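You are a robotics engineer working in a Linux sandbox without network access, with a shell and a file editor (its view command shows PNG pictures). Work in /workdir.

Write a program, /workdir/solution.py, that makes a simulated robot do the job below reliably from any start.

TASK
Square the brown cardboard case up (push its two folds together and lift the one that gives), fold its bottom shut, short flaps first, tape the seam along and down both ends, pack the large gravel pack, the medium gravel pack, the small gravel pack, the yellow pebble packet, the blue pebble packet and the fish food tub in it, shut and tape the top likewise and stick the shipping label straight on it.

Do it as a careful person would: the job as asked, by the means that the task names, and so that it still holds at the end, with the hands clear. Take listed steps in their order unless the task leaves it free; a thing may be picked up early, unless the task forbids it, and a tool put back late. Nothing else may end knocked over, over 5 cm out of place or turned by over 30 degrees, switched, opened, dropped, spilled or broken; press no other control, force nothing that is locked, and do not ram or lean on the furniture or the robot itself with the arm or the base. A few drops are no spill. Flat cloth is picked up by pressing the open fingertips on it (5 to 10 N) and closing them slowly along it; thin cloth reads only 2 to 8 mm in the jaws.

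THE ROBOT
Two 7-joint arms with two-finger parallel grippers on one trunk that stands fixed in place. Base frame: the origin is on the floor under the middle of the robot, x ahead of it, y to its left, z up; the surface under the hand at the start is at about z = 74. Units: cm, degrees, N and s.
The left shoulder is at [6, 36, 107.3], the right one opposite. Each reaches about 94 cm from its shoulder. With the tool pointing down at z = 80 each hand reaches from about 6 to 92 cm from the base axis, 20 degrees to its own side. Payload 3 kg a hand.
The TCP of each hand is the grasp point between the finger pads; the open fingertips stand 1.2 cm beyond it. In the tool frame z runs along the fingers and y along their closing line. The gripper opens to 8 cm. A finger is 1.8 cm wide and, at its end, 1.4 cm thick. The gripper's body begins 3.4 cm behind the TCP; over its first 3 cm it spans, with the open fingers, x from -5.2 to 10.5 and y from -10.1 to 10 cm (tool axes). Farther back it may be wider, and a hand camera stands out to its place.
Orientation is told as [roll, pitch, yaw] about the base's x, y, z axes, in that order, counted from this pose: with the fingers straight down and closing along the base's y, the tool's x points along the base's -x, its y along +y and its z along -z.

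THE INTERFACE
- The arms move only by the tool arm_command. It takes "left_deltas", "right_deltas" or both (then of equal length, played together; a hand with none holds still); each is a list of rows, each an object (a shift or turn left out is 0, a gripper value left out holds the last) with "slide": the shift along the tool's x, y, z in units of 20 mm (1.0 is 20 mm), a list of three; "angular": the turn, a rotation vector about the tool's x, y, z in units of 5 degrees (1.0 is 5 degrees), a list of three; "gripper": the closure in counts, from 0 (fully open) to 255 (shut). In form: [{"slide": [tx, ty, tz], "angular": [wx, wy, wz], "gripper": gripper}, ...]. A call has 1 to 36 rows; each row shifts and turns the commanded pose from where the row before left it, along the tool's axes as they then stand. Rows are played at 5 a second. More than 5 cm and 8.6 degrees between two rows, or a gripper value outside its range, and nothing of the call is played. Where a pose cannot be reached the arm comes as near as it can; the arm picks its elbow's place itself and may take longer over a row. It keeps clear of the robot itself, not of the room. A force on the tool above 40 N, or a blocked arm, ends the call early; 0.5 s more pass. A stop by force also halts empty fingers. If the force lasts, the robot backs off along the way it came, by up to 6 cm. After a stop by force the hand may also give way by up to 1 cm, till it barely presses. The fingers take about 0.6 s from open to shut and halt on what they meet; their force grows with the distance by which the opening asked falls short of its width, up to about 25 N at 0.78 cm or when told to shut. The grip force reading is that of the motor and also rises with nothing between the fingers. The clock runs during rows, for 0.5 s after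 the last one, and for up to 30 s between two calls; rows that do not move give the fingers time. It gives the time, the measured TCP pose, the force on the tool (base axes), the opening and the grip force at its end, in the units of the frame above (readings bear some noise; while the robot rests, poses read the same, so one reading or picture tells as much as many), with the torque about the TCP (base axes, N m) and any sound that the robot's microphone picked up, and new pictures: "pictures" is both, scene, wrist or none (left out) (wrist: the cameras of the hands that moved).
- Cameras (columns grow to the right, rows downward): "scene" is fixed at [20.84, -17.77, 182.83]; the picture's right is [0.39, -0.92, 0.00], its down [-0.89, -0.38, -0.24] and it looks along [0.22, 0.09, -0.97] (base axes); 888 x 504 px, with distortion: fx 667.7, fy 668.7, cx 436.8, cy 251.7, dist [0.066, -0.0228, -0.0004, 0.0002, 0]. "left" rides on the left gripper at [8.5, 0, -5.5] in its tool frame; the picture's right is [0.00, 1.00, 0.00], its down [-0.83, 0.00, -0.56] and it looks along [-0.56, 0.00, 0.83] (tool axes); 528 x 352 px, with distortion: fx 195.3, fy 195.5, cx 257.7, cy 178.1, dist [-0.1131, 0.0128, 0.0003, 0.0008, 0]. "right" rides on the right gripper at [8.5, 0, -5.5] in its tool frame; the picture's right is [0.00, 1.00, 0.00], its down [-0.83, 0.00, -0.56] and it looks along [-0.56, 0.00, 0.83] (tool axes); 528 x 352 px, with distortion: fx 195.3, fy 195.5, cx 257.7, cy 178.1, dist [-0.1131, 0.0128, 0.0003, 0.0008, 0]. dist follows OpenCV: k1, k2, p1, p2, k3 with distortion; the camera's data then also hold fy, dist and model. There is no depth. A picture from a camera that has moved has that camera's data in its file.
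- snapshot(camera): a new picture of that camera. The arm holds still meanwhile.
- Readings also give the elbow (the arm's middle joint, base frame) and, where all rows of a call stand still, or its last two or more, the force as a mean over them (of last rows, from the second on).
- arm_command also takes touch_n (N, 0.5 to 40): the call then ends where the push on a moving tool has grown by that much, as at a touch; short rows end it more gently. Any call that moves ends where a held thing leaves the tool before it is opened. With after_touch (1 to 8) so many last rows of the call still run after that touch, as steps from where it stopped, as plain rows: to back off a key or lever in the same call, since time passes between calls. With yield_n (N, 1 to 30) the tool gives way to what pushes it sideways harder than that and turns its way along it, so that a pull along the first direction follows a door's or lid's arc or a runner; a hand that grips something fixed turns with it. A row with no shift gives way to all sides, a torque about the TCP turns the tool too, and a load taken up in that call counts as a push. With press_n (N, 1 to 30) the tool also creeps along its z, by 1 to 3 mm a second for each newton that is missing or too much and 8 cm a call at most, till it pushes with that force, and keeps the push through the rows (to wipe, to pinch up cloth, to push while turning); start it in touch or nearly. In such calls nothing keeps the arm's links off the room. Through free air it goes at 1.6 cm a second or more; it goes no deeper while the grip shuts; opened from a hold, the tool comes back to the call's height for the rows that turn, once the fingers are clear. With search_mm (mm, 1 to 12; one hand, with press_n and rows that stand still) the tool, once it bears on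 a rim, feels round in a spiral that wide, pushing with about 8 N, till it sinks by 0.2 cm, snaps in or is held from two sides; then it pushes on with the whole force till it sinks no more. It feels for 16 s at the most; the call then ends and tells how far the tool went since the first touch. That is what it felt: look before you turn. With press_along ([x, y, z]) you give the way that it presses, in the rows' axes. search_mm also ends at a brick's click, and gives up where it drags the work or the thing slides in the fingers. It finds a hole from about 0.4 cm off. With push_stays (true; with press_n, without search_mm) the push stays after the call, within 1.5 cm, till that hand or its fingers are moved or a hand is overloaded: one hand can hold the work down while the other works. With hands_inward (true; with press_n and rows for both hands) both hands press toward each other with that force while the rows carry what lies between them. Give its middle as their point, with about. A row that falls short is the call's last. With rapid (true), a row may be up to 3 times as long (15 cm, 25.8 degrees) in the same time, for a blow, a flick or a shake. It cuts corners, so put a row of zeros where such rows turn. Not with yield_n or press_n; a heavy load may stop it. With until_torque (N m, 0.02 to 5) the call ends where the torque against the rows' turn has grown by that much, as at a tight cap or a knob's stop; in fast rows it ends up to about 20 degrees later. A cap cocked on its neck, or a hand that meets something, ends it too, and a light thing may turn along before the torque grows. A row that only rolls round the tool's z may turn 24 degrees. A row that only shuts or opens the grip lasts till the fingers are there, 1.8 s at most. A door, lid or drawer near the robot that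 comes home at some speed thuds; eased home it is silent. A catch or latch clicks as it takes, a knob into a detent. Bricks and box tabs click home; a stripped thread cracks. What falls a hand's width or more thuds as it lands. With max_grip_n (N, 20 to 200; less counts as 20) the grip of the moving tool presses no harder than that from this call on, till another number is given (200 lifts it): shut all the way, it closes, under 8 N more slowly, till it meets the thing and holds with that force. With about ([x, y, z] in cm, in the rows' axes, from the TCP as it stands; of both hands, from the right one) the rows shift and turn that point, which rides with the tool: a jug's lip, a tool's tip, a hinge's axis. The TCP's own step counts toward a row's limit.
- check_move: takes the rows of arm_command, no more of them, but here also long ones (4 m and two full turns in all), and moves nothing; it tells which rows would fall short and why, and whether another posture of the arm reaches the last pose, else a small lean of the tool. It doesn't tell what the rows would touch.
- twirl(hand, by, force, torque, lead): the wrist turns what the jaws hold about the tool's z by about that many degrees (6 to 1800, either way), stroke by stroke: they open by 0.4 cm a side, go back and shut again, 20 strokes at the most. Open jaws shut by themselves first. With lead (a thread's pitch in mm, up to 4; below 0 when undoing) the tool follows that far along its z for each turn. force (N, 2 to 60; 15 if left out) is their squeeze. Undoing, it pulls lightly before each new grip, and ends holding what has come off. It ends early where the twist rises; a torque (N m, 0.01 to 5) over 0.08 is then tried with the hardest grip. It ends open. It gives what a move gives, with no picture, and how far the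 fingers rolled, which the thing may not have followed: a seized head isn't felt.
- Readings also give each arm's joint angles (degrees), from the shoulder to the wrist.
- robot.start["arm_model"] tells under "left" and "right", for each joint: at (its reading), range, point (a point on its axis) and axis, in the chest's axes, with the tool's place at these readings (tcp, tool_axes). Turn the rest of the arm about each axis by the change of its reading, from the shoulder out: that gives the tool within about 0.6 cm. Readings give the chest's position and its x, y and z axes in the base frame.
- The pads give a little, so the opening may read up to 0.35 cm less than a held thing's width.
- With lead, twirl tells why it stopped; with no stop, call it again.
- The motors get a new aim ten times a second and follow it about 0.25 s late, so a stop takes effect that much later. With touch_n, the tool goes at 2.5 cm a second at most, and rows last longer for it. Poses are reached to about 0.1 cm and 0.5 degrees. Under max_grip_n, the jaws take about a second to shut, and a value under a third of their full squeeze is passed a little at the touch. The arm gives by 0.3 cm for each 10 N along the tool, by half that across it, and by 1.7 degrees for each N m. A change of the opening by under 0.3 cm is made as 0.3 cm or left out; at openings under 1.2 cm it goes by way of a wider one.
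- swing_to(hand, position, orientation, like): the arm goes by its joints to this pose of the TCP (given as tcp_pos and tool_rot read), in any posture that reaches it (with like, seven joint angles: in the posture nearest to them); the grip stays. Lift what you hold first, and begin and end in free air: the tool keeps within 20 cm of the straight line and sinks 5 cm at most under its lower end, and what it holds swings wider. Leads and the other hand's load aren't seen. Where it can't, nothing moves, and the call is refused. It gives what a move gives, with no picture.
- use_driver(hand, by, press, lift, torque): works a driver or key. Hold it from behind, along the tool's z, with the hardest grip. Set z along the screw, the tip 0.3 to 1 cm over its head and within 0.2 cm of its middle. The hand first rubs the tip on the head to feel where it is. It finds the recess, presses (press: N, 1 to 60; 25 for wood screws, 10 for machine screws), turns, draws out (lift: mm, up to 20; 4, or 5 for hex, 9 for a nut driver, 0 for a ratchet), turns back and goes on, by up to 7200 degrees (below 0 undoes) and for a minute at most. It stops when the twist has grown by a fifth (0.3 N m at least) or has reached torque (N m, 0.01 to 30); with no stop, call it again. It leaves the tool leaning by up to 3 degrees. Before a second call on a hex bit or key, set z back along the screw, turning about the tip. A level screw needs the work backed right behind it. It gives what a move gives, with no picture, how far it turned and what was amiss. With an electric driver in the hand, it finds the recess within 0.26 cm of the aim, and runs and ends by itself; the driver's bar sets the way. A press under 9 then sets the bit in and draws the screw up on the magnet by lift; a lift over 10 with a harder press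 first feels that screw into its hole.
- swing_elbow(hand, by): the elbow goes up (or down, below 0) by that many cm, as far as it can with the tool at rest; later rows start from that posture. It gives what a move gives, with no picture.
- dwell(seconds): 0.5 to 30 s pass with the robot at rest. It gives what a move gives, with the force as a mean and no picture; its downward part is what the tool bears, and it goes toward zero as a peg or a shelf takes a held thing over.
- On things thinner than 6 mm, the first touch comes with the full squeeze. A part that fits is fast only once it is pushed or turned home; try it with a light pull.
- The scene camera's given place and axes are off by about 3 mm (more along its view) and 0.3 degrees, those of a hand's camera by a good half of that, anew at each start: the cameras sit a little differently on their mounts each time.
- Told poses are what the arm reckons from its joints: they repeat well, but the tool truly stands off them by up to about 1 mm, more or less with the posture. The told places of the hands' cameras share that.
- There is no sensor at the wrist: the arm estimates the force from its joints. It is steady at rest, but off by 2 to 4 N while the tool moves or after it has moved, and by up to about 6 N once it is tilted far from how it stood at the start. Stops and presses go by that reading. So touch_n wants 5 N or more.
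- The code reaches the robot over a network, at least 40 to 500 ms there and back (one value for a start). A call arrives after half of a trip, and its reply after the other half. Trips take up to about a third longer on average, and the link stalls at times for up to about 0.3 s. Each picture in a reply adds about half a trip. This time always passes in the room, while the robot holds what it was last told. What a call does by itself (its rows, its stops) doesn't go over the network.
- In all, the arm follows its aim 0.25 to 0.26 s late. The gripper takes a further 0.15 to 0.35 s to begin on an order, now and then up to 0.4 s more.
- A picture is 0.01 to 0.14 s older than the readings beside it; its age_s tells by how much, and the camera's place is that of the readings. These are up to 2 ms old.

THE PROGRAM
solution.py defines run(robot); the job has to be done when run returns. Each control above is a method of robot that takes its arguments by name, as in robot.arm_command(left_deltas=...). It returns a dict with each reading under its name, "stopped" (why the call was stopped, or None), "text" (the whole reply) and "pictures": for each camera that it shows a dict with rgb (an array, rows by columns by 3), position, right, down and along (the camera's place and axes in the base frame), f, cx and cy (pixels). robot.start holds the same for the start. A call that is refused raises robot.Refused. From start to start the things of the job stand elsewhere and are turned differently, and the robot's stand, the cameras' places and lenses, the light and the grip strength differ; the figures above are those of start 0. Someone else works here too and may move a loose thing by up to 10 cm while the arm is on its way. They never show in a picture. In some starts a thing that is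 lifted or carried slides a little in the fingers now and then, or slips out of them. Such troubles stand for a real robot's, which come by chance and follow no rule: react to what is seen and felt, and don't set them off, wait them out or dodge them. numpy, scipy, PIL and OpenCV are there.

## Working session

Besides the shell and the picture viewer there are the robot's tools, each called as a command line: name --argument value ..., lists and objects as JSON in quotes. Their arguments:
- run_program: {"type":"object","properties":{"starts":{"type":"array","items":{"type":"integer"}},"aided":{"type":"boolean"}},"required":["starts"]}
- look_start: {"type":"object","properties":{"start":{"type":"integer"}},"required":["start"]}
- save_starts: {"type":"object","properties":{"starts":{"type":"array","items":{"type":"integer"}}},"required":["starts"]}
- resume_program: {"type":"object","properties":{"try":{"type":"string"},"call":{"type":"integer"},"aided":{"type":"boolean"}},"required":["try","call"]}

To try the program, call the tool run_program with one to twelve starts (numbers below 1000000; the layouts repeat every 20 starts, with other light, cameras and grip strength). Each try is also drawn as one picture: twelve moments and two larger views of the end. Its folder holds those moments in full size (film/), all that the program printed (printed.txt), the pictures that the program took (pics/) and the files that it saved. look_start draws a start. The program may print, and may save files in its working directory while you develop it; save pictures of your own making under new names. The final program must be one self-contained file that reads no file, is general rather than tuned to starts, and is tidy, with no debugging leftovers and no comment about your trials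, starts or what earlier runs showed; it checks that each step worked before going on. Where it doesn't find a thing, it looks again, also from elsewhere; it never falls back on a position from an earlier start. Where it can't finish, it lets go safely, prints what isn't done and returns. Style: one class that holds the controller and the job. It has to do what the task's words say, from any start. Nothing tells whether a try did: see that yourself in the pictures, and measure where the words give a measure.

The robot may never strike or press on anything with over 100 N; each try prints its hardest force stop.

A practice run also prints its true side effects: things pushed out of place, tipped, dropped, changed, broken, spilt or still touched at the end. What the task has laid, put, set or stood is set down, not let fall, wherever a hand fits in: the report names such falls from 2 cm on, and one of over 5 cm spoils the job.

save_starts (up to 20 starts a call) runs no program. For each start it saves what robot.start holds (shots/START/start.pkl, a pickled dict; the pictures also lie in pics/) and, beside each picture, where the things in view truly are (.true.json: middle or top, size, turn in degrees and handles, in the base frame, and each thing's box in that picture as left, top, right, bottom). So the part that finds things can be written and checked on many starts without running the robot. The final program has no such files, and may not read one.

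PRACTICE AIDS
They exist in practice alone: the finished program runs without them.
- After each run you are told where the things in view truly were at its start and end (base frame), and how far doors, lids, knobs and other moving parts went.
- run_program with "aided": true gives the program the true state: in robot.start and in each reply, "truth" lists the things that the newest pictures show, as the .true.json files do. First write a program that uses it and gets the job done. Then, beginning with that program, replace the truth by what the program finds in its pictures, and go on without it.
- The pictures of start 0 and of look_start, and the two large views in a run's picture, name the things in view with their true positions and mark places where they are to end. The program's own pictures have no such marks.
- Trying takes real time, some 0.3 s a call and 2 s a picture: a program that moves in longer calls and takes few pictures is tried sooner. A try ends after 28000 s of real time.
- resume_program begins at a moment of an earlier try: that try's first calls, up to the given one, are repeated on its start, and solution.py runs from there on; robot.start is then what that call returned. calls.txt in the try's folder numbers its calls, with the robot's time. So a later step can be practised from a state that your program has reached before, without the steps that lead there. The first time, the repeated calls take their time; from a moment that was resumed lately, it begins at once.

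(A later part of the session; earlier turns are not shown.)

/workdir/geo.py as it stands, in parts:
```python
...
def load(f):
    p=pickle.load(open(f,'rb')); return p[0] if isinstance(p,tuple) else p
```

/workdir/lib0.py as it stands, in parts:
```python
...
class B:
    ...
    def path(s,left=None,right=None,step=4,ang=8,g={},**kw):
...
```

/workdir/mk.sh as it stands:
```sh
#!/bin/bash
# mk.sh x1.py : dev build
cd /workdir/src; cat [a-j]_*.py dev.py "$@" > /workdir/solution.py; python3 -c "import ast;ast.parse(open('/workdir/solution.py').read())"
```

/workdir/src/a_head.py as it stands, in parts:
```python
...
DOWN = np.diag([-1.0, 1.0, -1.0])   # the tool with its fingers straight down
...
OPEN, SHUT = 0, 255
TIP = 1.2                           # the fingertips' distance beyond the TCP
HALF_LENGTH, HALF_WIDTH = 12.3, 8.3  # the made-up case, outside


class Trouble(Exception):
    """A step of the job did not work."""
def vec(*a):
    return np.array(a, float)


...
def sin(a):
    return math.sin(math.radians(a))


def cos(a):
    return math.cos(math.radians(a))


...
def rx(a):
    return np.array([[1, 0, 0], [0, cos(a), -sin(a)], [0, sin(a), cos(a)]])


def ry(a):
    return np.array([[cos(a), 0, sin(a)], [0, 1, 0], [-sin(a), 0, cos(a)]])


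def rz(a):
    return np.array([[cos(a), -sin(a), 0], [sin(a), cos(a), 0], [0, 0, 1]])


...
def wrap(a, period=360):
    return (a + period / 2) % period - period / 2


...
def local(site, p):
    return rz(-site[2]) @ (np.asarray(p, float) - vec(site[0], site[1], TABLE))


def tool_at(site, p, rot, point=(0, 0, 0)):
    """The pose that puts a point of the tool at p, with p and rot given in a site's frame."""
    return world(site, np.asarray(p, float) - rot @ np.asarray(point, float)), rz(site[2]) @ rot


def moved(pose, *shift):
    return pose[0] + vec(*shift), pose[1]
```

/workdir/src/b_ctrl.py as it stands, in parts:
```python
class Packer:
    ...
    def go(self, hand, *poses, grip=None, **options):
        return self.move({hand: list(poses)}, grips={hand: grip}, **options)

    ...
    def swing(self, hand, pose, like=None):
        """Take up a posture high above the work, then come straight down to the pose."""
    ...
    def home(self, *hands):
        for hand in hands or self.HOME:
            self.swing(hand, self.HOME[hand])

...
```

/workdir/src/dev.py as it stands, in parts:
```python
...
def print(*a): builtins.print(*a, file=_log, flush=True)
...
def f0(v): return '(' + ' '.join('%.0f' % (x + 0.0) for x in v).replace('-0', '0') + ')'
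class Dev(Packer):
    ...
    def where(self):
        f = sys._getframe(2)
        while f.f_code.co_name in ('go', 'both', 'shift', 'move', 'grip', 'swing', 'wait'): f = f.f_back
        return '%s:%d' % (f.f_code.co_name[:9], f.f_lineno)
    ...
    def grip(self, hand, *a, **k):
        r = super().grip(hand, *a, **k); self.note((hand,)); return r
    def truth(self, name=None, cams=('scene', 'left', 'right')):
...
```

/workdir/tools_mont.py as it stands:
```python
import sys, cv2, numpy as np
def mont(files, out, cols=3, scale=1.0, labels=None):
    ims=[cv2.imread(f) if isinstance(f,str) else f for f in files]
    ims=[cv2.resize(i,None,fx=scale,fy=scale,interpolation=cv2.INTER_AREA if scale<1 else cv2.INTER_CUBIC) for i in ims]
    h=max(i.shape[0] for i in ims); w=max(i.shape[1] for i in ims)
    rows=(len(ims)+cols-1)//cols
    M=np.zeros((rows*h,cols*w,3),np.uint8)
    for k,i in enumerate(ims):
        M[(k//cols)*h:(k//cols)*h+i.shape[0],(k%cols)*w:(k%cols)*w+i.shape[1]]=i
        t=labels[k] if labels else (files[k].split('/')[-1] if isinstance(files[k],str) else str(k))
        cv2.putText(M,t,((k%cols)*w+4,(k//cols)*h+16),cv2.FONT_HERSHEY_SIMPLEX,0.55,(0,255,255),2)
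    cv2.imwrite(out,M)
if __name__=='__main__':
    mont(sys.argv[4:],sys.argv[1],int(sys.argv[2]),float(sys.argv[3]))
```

```bash
cd /workdir && cat src/dev.py src/x5.py src/x6.py
```

```text
import sys, pickle, os, builtins
_log = open('log.txt', 'w')
def print(*a): builtins.print(*a, file=_log, flush=True)
np.set_printoptions(precision=2, suppress=True, linewidth=200)
def short(n):
    for a, b in (('brown cardboard case ', ''), ('brown cardboard ', ''), (' flap', ''), ('bottom', 'B'), ('top', 'T'), (' wall', 'W'), ('front', 'f'), ('back', 'b'), ('left', 'l'), ('right', 'r'), (' gravel pack', ''), (' pebble packet', ''), ('fish food ', ''), ('blue tape ', ''), ('shipping ', ''), ('order ', ''), (' ', '')): n = n.replace(a, b)
    return n
def f1(v): return '(' + ' '.join('%.1f' % x for x in v) + ')'
def f0(v): return '(' + ' '.join('%.0f' % (x + 0.0) for x in v).replace('-0', '0') + ')'
class Dev(Packer):
    verbose = True
    fmt = '%s=%.0f'
    show = ('case',)
    def T(self, o=None): return {short(t['name']): t for t in (o or self.reply).get('truth') or []}
    def state(self, T):
        s = ' '.join(self.fmt % (k, t['now']) for k, t in sorted(T.items()) if 'now' in t and abs(t['now']) > 0.6 and not (k == 'bW' and ('lW' in T or 'rW' in T)) and not (k == 'rW' and 'lW' in T))
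        for k in self.show:
            if k in T: s += ' %s%s y%.0f t%s' % (k, f1(T[k].get('centre') or T[k]['top']), T[k]['yaw'], T[k].get('tilt'))
        return s
    def where(self):
        f = sys._getframe(2)
        while f.f_code.co_name in ('go', 'both', 'shift', 'move', 'grip', 'swing', 'wait'): f = f.f_back
        return '%s:%d' % (f.f_code.co_name[:9], f.f_lineno)
    def note(self, hands, extra=''):
        if not self.verbose or self.where() == getattr(self, 'quiet', None): return
        o = self.reply
        heard = [l for l in o['text'].split('\n') if l.startswith('heard')]
        print(self.where(), *['%s%s F%s' % (h[0].upper(), f1(o[h + '_tcp_pos']), f0(o[h + '_contact_force'])) + (' w%.2f' % o[h + '_width'] if 0.05 < o[h + '_width'] < 7.9 else '') for h in hands], self.state(self.T()), extra, *heard)
    def move(self, ways, *a, **k):
        try: r = super().move(ways, *a, **k)
        except Trouble as e:
            v, self.verbose = self.verbose, True
            self.note(('left', 'right'), 'TROUBLE ' + str(e)[:150]); self.verbose = v
            print('    q', f0(self.reply['left_joint angles']), f0(self.reply['right_joint angles']), [l[:200] for l in self.reply['text'].split('\n') if l.startswith(('note', 'short', 'the'))])
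            raise
        self.note(ways, 'touch' if r else ''); return r
    def grip(self, hand, *a, **k):
        r = super().grip(hand, *a, **k); self.note((hand,)); return r
    def truth(self, name=None, cams=('scene', 'left', 'right')):
        T = {}; ims = []
        for c in cams:
            o = self.robot.snapshot(camera=c); p = o['pictures'][c]; T.update(self.T(o))
            ims.append(cv2.resize(p['rgb'], (620, 352), interpolation=cv2.INTER_AREA) if c == 'scene' else p['rgb'])
            if name: pickle.dump((p, o.get('truth')), open(name + '_' + c + '.pkl', 'wb'))
        if name: cv2.imwrite(name + '.png', np.hstack(ims)[:, :, ::-1])
        print('  truth', name, 't=%.0f' % self.reply['clock'], self.state(T))
        return T
    def true_flat(self, T):
        t = T['inside']; yaw = wrap(t['yaw'] + 90); c = vec(*t['top'][:2], 0) + rz(yaw) @ vec(4.5, 12, 0)
        return c[0], c[1], yaw
def run(robot):
    b = Dev(robot)
    try: main(b)
    except Trouble as e:
        print('ABORT', e); b.truth('abort')
    except Exception:
        import traceback; print(traceback.format_exc()[-900:])
def camframe(target, eye, up=(0, 0, 1)):
    al = unit(vec(*target) - vec(*eye)); right = unit(np.cross(al, up)); down = np.cross(al, right)
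    Ct = np.column_stack([[0, 1, 0], [-0.83, 0, -0.56], [-0.56, 0, 0.83]]); u, _, vt = np.linalg.svd(Ct)
    R = np.column_stack([right, down, al]) @ (u @ vt).T
    return vec(*eye) - R @ vec(8.5, 0, -5.5), R
def mk(site, top):
    def roller(y, z, slope):
        gun = np.column_stack([(0, cos(slope), -sin(slope)), (0, sin(slope), cos(slope)), (1, 0, 0)])
        return tool_at(site, vec(0, y, top + z + 0.25) + gun @ vec(-18.9, 3.35, 0), gun @ ry(-21) @ DOWN)
    return roller
def wallpic(b, hand, site, top, name, side=1):
    p = b.robot.snapshot(camera=hand)['pictures'][hand]
    A, B = np.meshgrid(np.arange(-9, 9, .05), np.arange(2, -11, -.05))
    X = np.stack([A, np.full_like(A, side * 12.3), B + top], -1) @ rz(site[2]).T + vec(site[0], site[1], TABLE)
    C = np.column_stack([p['right'], p['down'], p['along']]); Y = (X.reshape(-1, 3) - p['position']) @ C
    uv = cv2.projectPoints(Y, np.zeros(3), np.zeros(3), np.array([[p['f'], 0, p['cx']], [0, p['fy'], p['cy']], [0, 0, 1.]]), np.array(p['dist']))[0].reshape(A.shape + (2,)).astype(np.float32)
    im = cv2.remap(p['rgb'], uv[..., 0], uv[..., 1], cv2.INTER_CUBIC)[:, :, ::-1].copy()
    for k in range(0, 11): cv2.line(im, (0, 40 + 20 * k), (12, 40 + 20 * k), (0, 255, 0), 1)
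    cv2.imwrite(name + '.png', im)
def walls(b, site, top, name):
    for hand, s in SIDES:
        b.swing(hand, tool_at(site, (0, s * 20, top + 5), rz(-90 * s) @ DOWN)); b.grip(hand, OPEN)
        wallpic(b, hand, site, top, name + hand, s)
def inside(b, *cams):
    T = b.truth(None, cams or ('scene', 'right', 'left'))
    if 'lW' in T and 'rW' in T:
        l, r = vec(*T['lW']['centre']), vec(*T['rW']['centre']); d = l - r
        return (*((l + r) / 2)[:2], math.degrees(math.atan2(-d[0], d[1])))
    t = T['inside']; return (*t['top'][:2], wrap(t['yaw'] + 90))
def main(b):
    T = b.T(); fold = b.true_flat(T); l = T['label']['centre']; edge = l[0] - 37.7; print('fold', f1(fold), edge)
    tray = T['large']['centre'][1] - 6.5
    b.verbose = False
    if fold[2] < -10:
        b.drag_flat(fold, 3); fold = b.true_flat(b.truth(None, ('left',))); print('fold', f1(fold))
    x = min(55, max(43, edge + 19.5))
    b.square_up(fold, (x, min(fold[1] - 10, -14), 0))
    def inside(*cams):
        t = b.truth(None, cams or ('scene', 'right'))['inside']; return (*t['top'][:2], wrap(t['yaw'] + 90))
    c = inside(); b.show = ('inside',)
    work = (min(52.8, max(46, edge + 19)), min(-21, tray - 23), 0)
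    b.roll((*world(c, (4.5, 0, 0))[:2], c[2]), 8.3, work, 13, (0, 4), tilt=30 + 15 * ramp(x, 43, 50))
    site = inside()
    b.fold_short_flaps(site, 18.15)
    b.fold_long_flaps(site, 18.15)
    b.go('left', moved(b.aim['left'], -3, 25, 6))
    site = inside()
    b.swing('right', (vec(l[0] - 17, l[1] - 12, 108), DOWN))
    g = b.truth(None, ('right',))['gun']; gun = (*g['centre'][:2], g['yaw'])
    b.take_gun(gun)
    b.verbose = True; b.show = ()
    b.tape_seam(site, 18.15)
    b.return_gun(gun)
    b.verbose = False; b.show = ('inside',)
    walls(b, site, 18.15, 'w')
    site = inside(); print(site)
def main(b):
    b.show = ('case',)
    T = b.truth(None); l = T['label']['centre']; edge = l[0] - 37.7
    work = (min(52.8, max(46, edge + 19)), -21 if edge > 30 else -27.5, 0)
    c = inside(b); print(c)
    b.roll(c, 8.3, work, 5.15, (-3.5, 5.2), slant=48)
    print(f0(b.reply['left_joint angles']), f0(b.reply['right_joint angles']))
    site = inside(b); print(site)
    b.flare_flaps(site, 10.3)
    b.home(); b.truth('f')
```

```bash
cd /workdir && ls runs | tail -14; tail -3 runs/060_start6/calls.txt; ls runs/060_start6; cat show.py crop.py geo.py; cat shots/6/pics/*scene.true.json | head -80
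```

```text
049_start6
050_start15
050_start6
051_start6
052_start6
053_start6
054_start6
055_start6
056_start6
057_start6
058_start15
058_start6
059_start6
060_start6
191 411.7 s snapshot
192 411.8 s snapshot
193 411.9 s snapshot
calls.txt
f.png
f_left.pkl
f_right.pkl
f_scene.pkl
film
film.png
log.txt
pics
printed.txt
solution.py
import sys,glob,os
from tools_mont import *
# usage: show.py pattern[,pattern] cols scale [run]
runs=sorted(glob.glob('runs/*'),key=lambda r:int(os.path.basename(r).split('_')[0]))
run=sys.argv[4] if len(sys.argv)>4 else runs[-1]
f=[]
for p in sys.argv[1].split(','): f+=sorted(glob.glob(run+'/'+p+'.png'))
print(run,len(f))
mont(f,'tmp/a.png',int(sys.argv[2]),float(sys.argv[3]))
import cv2,numpy as np,glob,sys
# crop.py pats x0 y0 x1 y1 scale cols [run]
runs=sorted(glob.glob('/workdir/runs/*')); r=sys.argv[8] if len(sys.argv)>8 else runs[-1]
x0,y0,x1,y1=map(int,sys.argv[2:6]); s=float(sys.argv[6]); n=int(sys.argv[7]); ims=[]
for p in sys.argv[1].split(','):
    for f in sorted(glob.glob(r+'/'+p+'.png')):
        im=cv2.resize(cv2.imread(f)[y0:y1,x0:x1],None,fx=s,fy=s,interpolation=cv2.INTER_CUBIC if s>1 else cv2.INTER_AREA); cv2.putText(im,f.split('/')[-1][:-4],(3,14),0,.5,(0,255,255),1); ims.append(im)
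while len(ims)%n: ims.append(ims[0]*0)
cv2.imwrite('/workdir/tmp/a.png',np.vstack([np.hstack(ims[i:i+n]) for i in range(0,len(ims),n)]))
import numpy as np, cv2, pickle
def K(p): return np.array([[p['f'],0,p['cx']],[0,p['fy'],p['cy']],[0,0,1.]])
def C(p): return np.column_stack([p['right'],p['down'],p['along']])
def proj(p,X):
    X=np.asarray(X,float); Y=(X.reshape(-1,3)-p['position'])@C(p)
    x=Y[:,0]/Y[:,2]; y=Y[:,1]/Y[:,2]; r2=x*x+y*y; k1,k2,p1,p2,k3=p['dist']
    d=1+k1*r2+k2*r2*r2+k3*r2**3
    u=x*d+2*p1*x*y+p2*(r2+2*x*x); v=y*d+p1*(r2+2*y*y)+2*p2*x*y
    o=np.column_stack([p['f']*u+p['cx'],p['fy']*v+p['cy']]); o[(Y[:,2]<0.1)|(r2>6)]=-1e4
    return o.reshape(X.shape[:-1]+(2,))
def ortho(p,o,a,b,ra,rb,res=0.05):
    A,Bv=np.meshgrid(np.arange(ra[0],ra[1],res),np.arange(rb[0],rb[1],res))
    X=np.asarray(o,float)+A[...,None]*np.asarray(a,float)+Bv[...,None]*np.asarray(b,float)
    uv=proj(p,X).astype(np.float32)
    return cv2.remap(p['rgb'],uv[...,0],uv[...,1],cv2.INTER_CUBIC)[:,:,::-1].copy()
def grid(im,ra,rb,res,step=1):
    for a in np.arange(np.ceil(ra[0]),ra[1],step):
        x=int((a-ra[0])/res); cv2.line(im,(x,0),(x,8),(0,255,0),1)
        for b in np.arange(np.ceil(rb[0]),rb[1],step): cv2.circle(im,(x,int((b-rb[0])/res)),1,(0,255,0),-1)
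        if a%2==0: cv2.putText(im,'%d'%a,(x-6,20),0,0.4,(0,255,255),1)
    for b in np.arange(np.ceil(rb[0]),rb[1],step):
        if b%2==0: cv2.putText(im,'%d'%b,(0,int((b-rb[0])/res)+4),0,0.4,(0,255,255),1)
    return im
def load(f):
    p=pickle.load(open(f,'rb')); return p[0] if isinstance(p,tuple) else p
{"time_s": 0.0, "things": [{"name": "brown cardboard case", "centre": [64.0, -10.0, 74.1], "size": [24.0, 10.0, 0.3], "yaw": -90.0, "tilt": 0, "foot_top_z": [74.0, 74.3]}, {"name": "large gravel pack", "centre": [63.3, 14.9, 76.3], "size": [10.8, 5.4, 3.9], "yaw": 2.0, "tilt": 0, "foot_top_z": [74.4, 78.3], "box": [315, 231, 354, 287]}, {"name": "brown cardboard case inside", "top": [59.5, -10.0, 82.3], "size": [22.8, 14.8], "yaw": -90.0}, {"name": "medium gravel pack", "centre": [62.7, 23.2, 76.0], "size": [9.2, 5.0, 3.3], "yaw": 5.0, "tilt": 0, "foot_top_z": [74.4, 77.7], "box": [288, 250, 314, 298]}, {"name": "small gravel pack", "centre": [62.0, 31.4, 75.8], "size": [7.0, 4.4, 2.8], "yaw": 8.0, "tilt": 0, "foot_top_z": [74.4, 77.2]}, {"name": "yellow pebble packet", "centre": [52.6, 14.1, 75.7], "size": [7.6, 4.7, 2.6], "yaw": 6.0, "tilt": 0, "foot_top_z": [74.4, 77.0], "box": [337, 287, 370, 329]}, {"name": "blue pebble packet", "centre": [52.0, 22.3, 75.7], "size": [7.6, 4.7, 2.6], "yaw": 1.0, "tilt": 0, "foot_top_z": [74.4, 77.0], "box": [304, 303, 330, 346]}, {"name": "fish food tub", "centre": [51.4, 30.6, 76.3], "size": [4.8, 4.8, 3.8], "yaw": 4.0, "tilt": 0, "foot_top_z": [74.4, 78.2]}, {"name": "shipping label", "centre": [81.5, -45.0, 81.5], "size": [6.4, 9.6, 0.0], "yaw": -90.0, "tilt": 0, "foot_top_z": [81.4, 81.6], "box": [560, 63, 593, 82]}, {"name": "brown cardboard case back bottom flap", "centre": [55.0, -26.0, 75.0], "handles": [[51.8, -29.9, 75.0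]], "moves": "turns", "axis": [0.0, -1.0, 0.0], "pivot": [59.0, -26.0, 75.0], "now": 0.0, "shut_open": [90.0, 0.0], "box": [478, 224, 547, 273]}, {"name": "brown cardboard case back wall", "centre": [64.0, -26.0, 75.0], "moves": "turns", "axis": [-1.0, 0.0, 0.0], "pivot": [64.0, -38.0, 74.9], "now": 178.0, "shut_open": [90.0, 0.0], "box": [460, 187, 523, 238]}, {"name": "brown cardboard case front bottom flap", "centre": [55.0, -10.0, 74.1], "handles": [[51.7, -6.1, 74.1]], "moves": "turns", "axis": [0.0, 1.0, 0.0], "pivot": [59.0, -10.0, 74.1], "now": 0.0, "shut_open": [90.0, 0.0], "box": [404, 238, 524, 299]}, {"name": "order tray", "centre": [58.2, 22.8, 74.6], "size": [22.0, 26.0, 1.2], "yaw": 4.0, "tilt": 0, "foot_top_z": [74.0, 75.2], "box": [284, 226, 384, 360]}, {"name": "brown cardboard case back top flap", "centre": [73.1, -26.0, 75.0], "handles": [[76.3, -26.0, 75.0]], "moves": "turns", "axis": [0.0, 1.0, 0.0], "pivot": [69.0, -26.0, 75.0], "now": 0.0, "shut_open": [90.0, 0.0], "box": [449, 135, 534, 195]}, {"name": "brown cardboard case left bottom flap", "centre": [55.3, -6.0, 74.8], "handles": [[52.1, -8.5, 74.9]], "moves": "turns", "axis": [0.0, -1.0, 0.03], "pivot": [59.4, -6.0, 74.8], "now": 0.0, "shut_open": [90.0, 0.0], "box": [404, 237, 488, 297]}, {"name": "brown cardboard case left wall", "centre": [64.0, -6.0, 74.8], "moves": "turns", "axis": [-1.0, 0.0, 0.0], "pivot": [64.0, -14.0, 74.9], "now": 2.0, "shut_open": [90.0, 0.0], "box": [388, 196, 476, 260]}]}
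```

View /workdir/runs/060_start6/f.png

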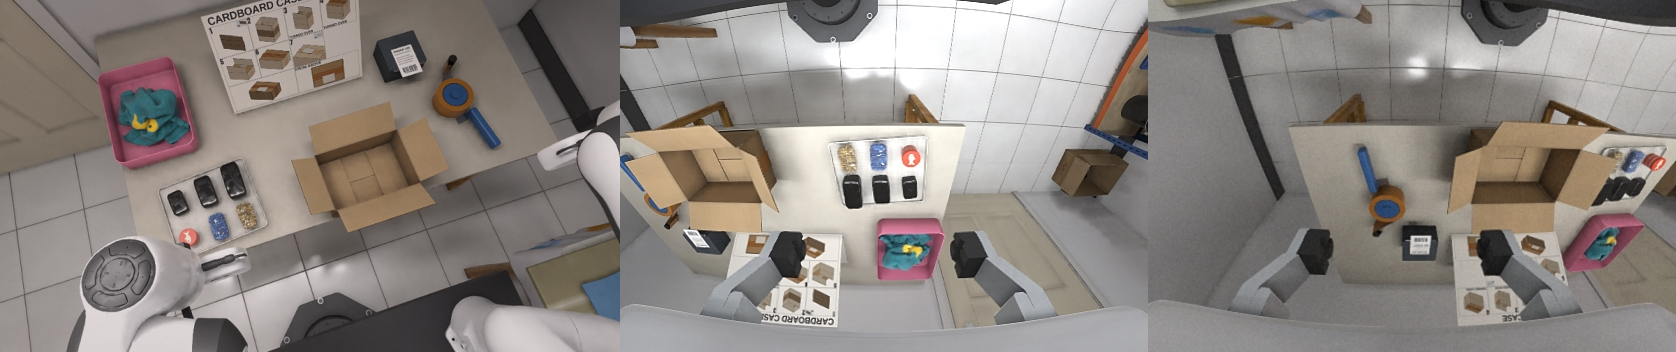

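```bash
cd /workdir && cat > tmp/clr.py <<'E'
import sys; sys.path.insert(0,'/workdir')
exec(open('/workdir/src/a_head.py').read().split('class Packer')[0])
import itertools
def boxpts(xr,yr,zr,d=0.4):
    g=[np.linspace(a,b,max(2,int(abs(b-a)/d)+1)) for a,b in (xr,yr,zr)]
    P=np.array(list(itertools.product(*g)))
    on=np.zeros(len(P),int)
    for k,(a,b) in enumerate((xr,yr,zr)): on+= (np.isclose(P[:,k],a)|np.isclose(P[:,k],b))
    return P[on>=2]
body=boxpts((-2.2,2.2),(-10.1,10.1),(-10,-3.4),0.2)
block=boxpts((-5.2,-2.2),(-1.8,1.8),(-7.7,-4.1))
cam=np.array([(x,y,-h) for x,h in ((9.24,4.26),(7.16,5.66),(10.64,6.34),(8.56,7.74)) for y in (-1.25,1.25)])
wrist=np.array([(4.5*cos(a),4.5*sin(a),-z) for a in range(0,360,30) for z in (10,13,16,20)])
def prof(u,z,half,fl=52):
    # signed distance inside profile
    d1=half-u; d2=(half-u)*cos(fl)+(z-10.3)*sin(fl)
    along1=z-10.3; along2=(u-half)*sin(fl)+(z-10.3)*cos(fl)
    corner=np.hypot(u-half,z-10.3)
    return np.where((along1>0)&(along2<0),corner,np.maximum(d1,d2))
def clear(p,R):
    out=[]
    for P in (body,block,cam,wrist):
        W=P@R.T+p
        out.append(min(prof(abs(W[:,0]),W[:,2],7.97).min(),prof(abs(W[:,1]),W[:,2],11.85).min(),(W[:,2]-0.7).min()))
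    return out
def rot(pitch,roll): return rx(roll)@ry(-pitch)@rz(180)@DOWN
if __name__=='__main__':
  for name,(L,W,H),base,ys in (('large',(10.8,5.4,3.9),0.7,(5,5.5,6)),('medium',(9.2,5,3.3),0.7,(5,5.5,6)),('small',(7,4.4,2.8),0.3,(0,)),('yellow',(7.6,4.7,2.6),4.6,(5.5,6)),('blue',(7.6,4.7,2.6),4.0,(5.5,6)),('tub',(4.8,4.8,3.8),3.1,(0,))):
    for y in ys:
      best=None
      for pitch in range(0,31,3):
        for roll in (range(0,41,4) if y else (0,)):
          for x in np.arange(-1.5,1.6,0.5):
            R=rot(pitch,roll)
            z0=base+H/2*cos(roll)+W/2*sin(roll)+(H/2-0.5)*cos(roll)
            for z in np.arange(z0,12,0.1):
                c=clear(vec(x,y,z),R)
                if min(c)>0.5: break
            fall=z-(H/2-0.5)*cos(roll)-(base+H/2)
            if best is None or fall<best[0]-0.01 or (fall<best[0]+0.01 and min(c)>min(best[-1])): best=(fall,pitch,roll,x,z,z-z0,c)
      print(name,y,'fall %.2f pitch %d roll %d x %.1f z %.1f air %.1f'%best[:6],np.round(best[-1],1),'item y %.1f'%(y+(H/2-.5)*sin(best[2])))
E
time python3 tmp/clr.py; python3 - <<'E'
import json,glob
for n in range(20):
    T={}
    for f in glob.glob('/workdir/shots/%d/pics/*.true.json'%n):
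        for t in json.load(open(f))['things']: T[t['name']]=t
    g=lambda k:(T[k]['centre'][:2]+[T[k]['yaw']]) if k in T else None
    print(n,'tray',g('order tray'),'large',g('large gravel pack'),'tub',g('fish food tub'),'label',g('shipping label'),'case',g('brown cardboard case'))
E
```

```text
large 5 fall 1.04 pitch 21 roll 28 x 0.5 z 5.0 air 0.0 [0.6 0.9 0.6 1.4] item y 5.7
large 5.5 fall 1.04 pitch 9 roll 28 x -1.0 z 5.0 air 0.0 [0.9 0.6 0.5 2.4] item y 6.2
large 6 fall 1.04 pitch 9 roll 28 x -1.0 z 5.0 air 0.0 [0.6 0.6 0.5 2.4] item y 6.7
medium 5 fall 1.37 pitch 24 roll 32 x 0.5 z 4.7 air 0.3 [0.5 0.6 0.8 0.6] item y 5.6
medium 5.5 fall 1.37 pitch 24 roll 32 x 0.5 z 4.7 air 0.3 [0.5 0.6 0.8 0.6] item y 6.1
medium 6 fall 1.67 pitch 24 roll 32 x 0.5 z 5.0 air 0.6 [0.6 0.6 0.9 0.8] item y 6.6
small 0 fall 0.10 pitch 30 roll 0 x 1.5 z 2.7 air 0.1 [1.8 1.1 0.9 0.5] item y 0.0
yellow 5.5 fall 0.60 pitch 3 roll 16 x -1.5 z 7.3 air 0.0 [0.8 1.1 1.2 5.8] item y 5.7
yellow 6 fall 0.60 pitch 0 roll 16 x -1.5 z 7.3 air 0.0 [0.6 1.3 0.7 6.3] item y 6.2
blue 5.5 fall 0.73 pitch 9 roll 20 x -1.0 z 6.8 air 0.0 [0.9 1.  1.4 4.4] item y 5.8
blue 6 fall 0.73 pitch 6 roll 20 x -1.5 z 6.8 air 0.0 [0.7 0.8 1.2 4.6] item y 6.3
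tub 0 fall 0.00 pitch 15 roll 0 x 0.5 z 6.4 air 0.0 [1.8 2.  1.8 4.6] item y 0.0
0 tray [46.0, 6.5, -90.0] large [37.7, 2.0, -92.0] tub [54.3, 12.7, -90.0] label [66.5, -55.0, -90.0] case None
1 tray [41.7, 22.9, 6.0] large [47.1, 15.1, 4.0] tub [34.7, 30.5, 6.0] label [63.6, -49.3, -88.0] case [44.6, -13.7, -95.0]
2 tray [49.5, 27.4, 91.0] large [57.7, 32.0, 89.0] tub [41.4, 21.0, 91.0] label [71.5, -45.0, -90.0] case [45.2, -9.9, -75.0]
3 tray [43.2, 12.6, -178.0] large [38.3, 20.7, -180.0] tub [49.7, 4.6, -178.0] label [66.9, -50.0, -90.0] case [45.9, -18.8, -81.0]
4 tray [50.3, 17.6, -93.0] large [41.8, 13.5, -95.0] tub [58.9, 23.3, -93.0] label [72.0, -44.7, -89.0] case [51.3, -9.9, -77.0]
5 tray [53.6, 12.9, -89.0] large [45.4, 8.3, -91.0] tub [61.9, 19.2, -89.0] label [76.5, -50.0, -90.0] case [53.4, -15.6, -78.0]
6 tray [58.2, 22.8, 4.0] large [63.3, 14.9, 2.0] tub [51.4, 30.6, 4.0] label [81.5, -45.0, -90.0] case [64.0, -10.0, -90.0]
7 tray [44.7, 17.2, -88.0] large [36.5, 12.5, -91.0] tub [52.8, 23.6, -88.0] label [69.5, -44.8, -90.0] case [42.6, -11.3, -90.0]
8 tray [59.8, 28.0, -94.0] large [51.2, 24.1, -96.0] tub [68.5, 33.7, -94.0] label [81.5, -45.0, -90.0] case [64.0, -10.0, -90.0]
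9 tray [61.0, 16.5, -90.0] large [52.7, 12.0, -92.0] tub [69.3, 22.7, -90.0] label [81.5, -45.0, -90.0] case [62.6, -9.2, -89.0]
10 tray [46.0, 16.5, -90.0] large [37.7, 12.0, -92.0] tub [54.3, 22.7, -90.0] label [66.5, -45.0, -90.0] case [49.0, -10.0, -90.0]
11 tray [43.4, 25.2, -90.0] large [35.1, 20.7, -92.0] tub [51.7, 31.4, -90.0] label [66.5, -45.0, -90.0] case [49.0, -10.0, -90.0]
12 tray None large [31.0, 15.0, -92.0] tub [47.7, 25.6, -90.0] label [63.4, -44.9, -89.0] case [41.2, -6.6, -101.0]
13 tray [49.3, 18.9, -94.0] large [40.7, 14.9, -96.0] tub [58.0, 24.5, -94.0] label [74.5, -44.9, -89.0] case [54.9, -7.4, -92.0]
14 tray None large [31.4, 13.4, -93.0] tub [48.2, 23.8, -91.0] label [64.8, -44.0, -91.0] case [42.0, -8.1, -83.0]
15 tray None large [32.7, 2.0, -92.0] tub [49.3, 12.7, -90.0] label [61.5, -55.0, -90.0] case [38.9, -24.4, -92.0]
16 tray [50.9, 18.6, -89.0] large [42.7, 14.0, -91.0] tub [59.2, 24.9, -89.0] label [71.5, -45.0, -90.0] case [49.0, -11.5, -78.0]
17 tray [41.0, 16.5, -90.0] large [32.7, 12.0, -92.0] tub [49.3, 22.7, -90.0] label [61.5, -45.0, -90.0] case [44.0, -10.0, -90.0]
18 tray [41.0, 16.5, -90.0] large [32.7, 12.0, -92.0] tub [49.3, 22.7, -90.0] label [61.5, -45.0, -90.0] case [44.0, -10.0, -90.0]
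19 tray None large [32.7, 12.0, -92.0] tub [49.3, 22.7, -90.0] label [61.5, -45.0, -90.0] case [44.0, -10.0, -90.0]
real	0m48.213s
user	0m47.781s
sys	0m0.160s
```

```bash
cd /workdir && cat kin.py | head -60; cat > src/h_pack.py <<'E'

    # ---- packing ----

    def pick(self, item, size, pitch):
        """Take a thing from the tray by its sides, near its top. item is the site under its middle."""
        item = (item[0], item[1], wrap(item[2] - 70, 180) + 70)

        def grasp(above=0.0):
            return tool_at(item, (0, 0, TRAY_FLOOR + size[2] - 0.5 + above), ry(-pitch) @ rz(180) @ DOWN)

        self.go('left', grasp(18), grasp(4), grip=closure(size[1] + 1.7))
        if self.go('left', grasp(), step=0.5, touch_n=8):
            raise Trouble('the fingers met something beside it')
        held = self.grip('left', SHUT)
        self.go('left', grasp(3), step=1)
        self.go('left', grasp(22), step=3)
        return held

    def place(self, site, size, pitch, roll, spot):
        """Set the held thing down in the case. To reach the ends the hand tilts its fingers outward."""
        def inside(above=0.0):
            return tool_at(site, vec(*spot) + vec(0, 0, above), rx(roll) @ ry(-pitch) @ rz(180) @ DOWN)

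        self.go('left', inside(27 - spot[2]), step=3, turn=6)
        self.go('left', inside(4), step=2.5)
        touched = self.go('left', inside(), step=0.4, touch_n=6)
        self.grip('left', closure(size[1] + 0.9))
        p, rot = self.aim['left']
        self.go('left', (p - 2.5 * rot[:, 2], rot), step=0.8)
        self.go('left', inside(27 - spot[2]), step=3)
        return touched
E
python3 - <<'E'
s=open('/workdir/src/a_head.py').read()
s=s.replace("HALF_LENGTH, HALF_WIDTH = 12.3, 8.3  # the made-up case, outside\n","HALF_LENGTH, HALF_WIDTH = 12.3, 8.3  # the made-up case, outside\nTRAY_FLOOR = 0.4\n")
s=s.replace("def moved(pose","def closure(opening):\n    return round(255 * (1 - min(opening, 8.0) / 8))\n\n\ndef moved(pose")
open('/workdir/src/a_head.py','w').write(s)
E
cat > src/x7.py <<'E'
GOODS = dict(large=((10.8,5.4,3.9), 10, -28, (-0.9,-6,4.9)), medium=((9.2,5,3.3), 24, 31, (0.5,5.8,4.8)), small=((7,4.4,2.8), 24, 0, (0.8,0,2.9)),
  yellow=((7.6,4.7,2.6), 8, -20, (-1,-6.5,7.3)), blue=((7.6,4.7,2.6), 10, 21, (-1,6,6.7)), tub=((4.8,4.8,3.8), 15, 0, (0.5,0,6.2)))
def main(b):
    site = inside(b); print(site)
    T = b.truth(None)
    b.swing('left', (vec(50, 18, 105), rz(180) @ DOWN), [-10, 10, 0, 120, 0, 60, -150]); print(f0(b.reply['left_joint angles']))
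    for name, (size, pitch, roll, spot) in GOODS.items():
        t = T[name]; b.show = (name,)
        b.pick((*t['centre'][:2], t['yaw']), size, pitch); print(f0(b.reply['left_joint angles']))
        b.place(site, size, pitch, roll, spot); print(f0(b.reply['left_joint angles']))
        U = b.truth(name, ('left',)); print(name, local(site, U[name]['centre']) if name in U else None, inside(b, 'scene'))
    b.home(); b.truth('f')
E
./mk.sh x7.py
```

```text
import numpy as np, pickle, math
from scipy.spatial.transform import Rotation as Rot
_d=pickle.load(open('/workdir/shots/0/start.pkl','rb'))
class Arm:
    def __init__(s,h):
        m=_d['arm_model'][h]; s.at=np.array(m['at']); s.lim=np.array(m['range']); s.P=np.array(m['point'])+[0,0,107.29]
        s.A=np.array(m['axis']); s.A/=np.linalg.norm(s.A,axis=1)[:,None]; s.t=np.array(m['tcp'])+[0,0,107.29]; s.T=np.array(m['tool_axes']).T
        s.Kx=[np.array([[0,-a[2],a[1]],[a[2],0,-a[0]],[-a[1],a[0],0]]) for a in s.A]
    def fk(s,q):
        R=np.eye(3); t=np.zeros(3); P=np.zeros((7,3)); A=np.zeros((7,3)); d=np.radians(q-s.at)
        for i in range(7):
            P[i]=R@s.P[i]+t; A[i]=R@s.A[i]; K=s.Kx[i]
            Ri=np.eye(3)+math.sin(d[i])*K+(1-math.cos(d[i]))*K@K
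            t=t+R@(s.P[i]-Ri@s.P[i]); R=R@Ri
        return R@s.t+t,R@s.T,P,A
    def ik(s,p,R,q,it=60,center=0.0):
        q=np.array(q,float); mid=s.lim.mean(1); half=(s.lim[:,1]-s.lim[:,0])/2
        for k in range(it):
            p0,R0,P,A=s.fk(q); e=np.r_[(p-p0)/30,Rot.from_matrix(R@R0.T).as_rotvec()]
            n=np.linalg.norm(e)
            if n<2e-3 and (k>3 or not center): return q,True
            J=np.vstack([np.cross(A,p0-P).T/30,A.T]); Ji=J.T@np.linalg.inv(J@J.T+1e-3*np.eye(6))
            dq=Ji@(e*min(1,0.4/n))
            if center and k<it-15:
                u=(q-mid)/half; dq+=(np.eye(7)-Ji@J)@(-center*u**7)
            q=np.clip(q+np.degrees(dq),s.lim[:,0],s.lim[:,1])
        return q,n<5e-3
    def margin(s,q): return min((q-s.lim[:,0]).min(),(s.lim[:,1]-q).min())
    def sols(s,p,R,n=30,seed=0):
        r=np.random.default_rng(seed); out=[]
        for _ in range(n):
            q,ok=s.ik(p,R,r.uniform(s.lim[:,0]*.8+s.lim[:,1]*.2,s.lim[:,0]*.2+s.lim[:,1]*.8),center=0.2)
            if ok: out.append(q)
        return out
    def track(s,poses,q,center=0.3):
        Q=[]
        for p,R in poses:
            q1,ok=s.ik(p,R,q,it=40,center=center)
            if not ok or (Q and np.abs(q1-q).max()>35): return Q,False
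            q=q1; Q.append(q)
        return Q,True
ARM={h:Arm(h) for h in ('left','right')}
```

resume_program --try "060_start6" --call 193 --aided true

```text
start 6: the program ran to its end; ended at 573 s after 94 calls; force stops 0; side effects: none; picture: runs/061_start6/film.png
truly, at the start (base frame, cm): brown cardboard case middle [64.0, -10.0, 74.1], turned -90.0 degrees; large gravel pack middle [63.3, 14.9, 76.3], turned 2.0 degrees; brown cardboard case inside top [59.5, -10.0, 82.3], turned -90.0 degrees; medium gravel pack middle [62.7, 23.2, 76.0], turned 5.0 degrees; small gravel pack middle [62.0, 31.4, 75.8], turned 8.0 degrees; yellow pebble packet middle [52.6, 14.1, 75.7], turned 6.0 degrees; blue pebble packet middle [52.0, 22.3, 75.7], turned 1.0 degrees; fish food tub middle [51.4, 30.6, 76.3], turned 4.0 degrees; shipping label middle [81.5, -45.0, 81.5], turned -90.0 degrees; brown cardboard case back bottom flap middle [55.0, -26.0, 75.0], turned to 0.0 degrees (shut 90.0, open 0.0); brown cardboard case back wall middle [64.0, -26.0, 75.0], turned to 178.0 degrees (shut 90.0, open 0.0); brown cardboard case front bottom flap middle [55.0, -10.0, 74.1], turned to 0.0 degrees (shut 90.0, open 0.0); order tray middle [58.2, 22.8, 74.6], turned 4.0 degrees; brown cardboard case back top flap middle [73.1, -26.0, 75.0], turned to 0.0 degrees (shut 90.0, open 0.0); brown cardboard case left bottom flap middle [55.3, -6.0, 74.8], turned to 0.0 degrees (shut 90.0, open 0.0); brown cardboard case left wall middle [64.0, -6.0, 74.8], turned to 2.0 degrees (shut 90.0, open 0.0)
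truly, at the end (base frame, cm): brown cardboard case middle [60.9, -20.9, 79.1], turned -90.0 degrees; large gravel pack middle [52.3, -28.3, 76.6], turned -2.0 degrees; brown cardboard case inside top [52.7, -20.9, 74.7], turned -90.0 degrees; medium gravel pack middle [53.2, -12.8, 76.3], turned -3.0 degrees; small gravel pack middle [53.5, -20.8, 75.7], turned 0.0 degrees; yellow pebble packet middle [51.8, -27.8, 79.8], turned -1.0 degrees; blue pebble packet middle [51.4, -14.0, 79.2], turned 5.0 degrees; fish food tub middle [53.4, -20.7, 79.0], turned -1.0 degrees; shipping label middle [81.5, -45.0, 81.5], turned -90.0 degrees; brown cardboard case right top flap middle [52.9, -36.7, 85.9], turned to -58.4 degrees (shut 90.0, open 0.0); brown cardboard case back top flap middle [41.2, -21.2, 86.3], turned to -57.4 degrees (shut 90.0, open 0.0); brown cardboard case right wall middle [52.8, -33.2, 79.1], turned to 88.9 degrees (shut 90.0, open 0.0); brown cardboard case left top flap middle [52.6, -5.5, 86.0], turned to -56.5 degrees (shut 90.0, open 0.0)
truly, parts that move: brown cardboard case back bottom flap turns from 90 (shut) to 0 (open) degrees: 0 at the start, 0 to 90.1 on the way, 90.1 at the end; brown cardboard case back wall turns from 90 (shut) to 0 (open) degrees: 178 at the start, 91.1 to 178 on the way, 91.1 at the end; brown cardboard case front bottom flap turns from 90 (shut) to 0 (open) degrees: 0 at the start, 0 to 90.3 on the way, 90.2 at the end; brown cardboard case back top flap turns from 90 (shut) to 0 (open) degrees: 0 at the start, -98.7 to 0.4 on the way, -57.4 at the end; brown cardboard case left bottom flap turns from 90 (shut) to 0 (open) degrees: 0 at the start, 0 to 90 on the way, 89.9 at the end; brown cardboard case left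 wall turns from 90 (shut) to 0 (open) degrees: 2 at the start, 2 to 88.9 on the way, 88.9 at the end; brown cardboard case right wall turns from 90 (shut) to 0 (open) degrees: 88.9 at the start, 88.9 to 88.9 on the way, 88.9 at the end; brown cardboard case right top flap turns from 90 (shut) to 0 (open) degrees: -0 at the start, -100.1 to -0 on the way, -58.4 at the end
```

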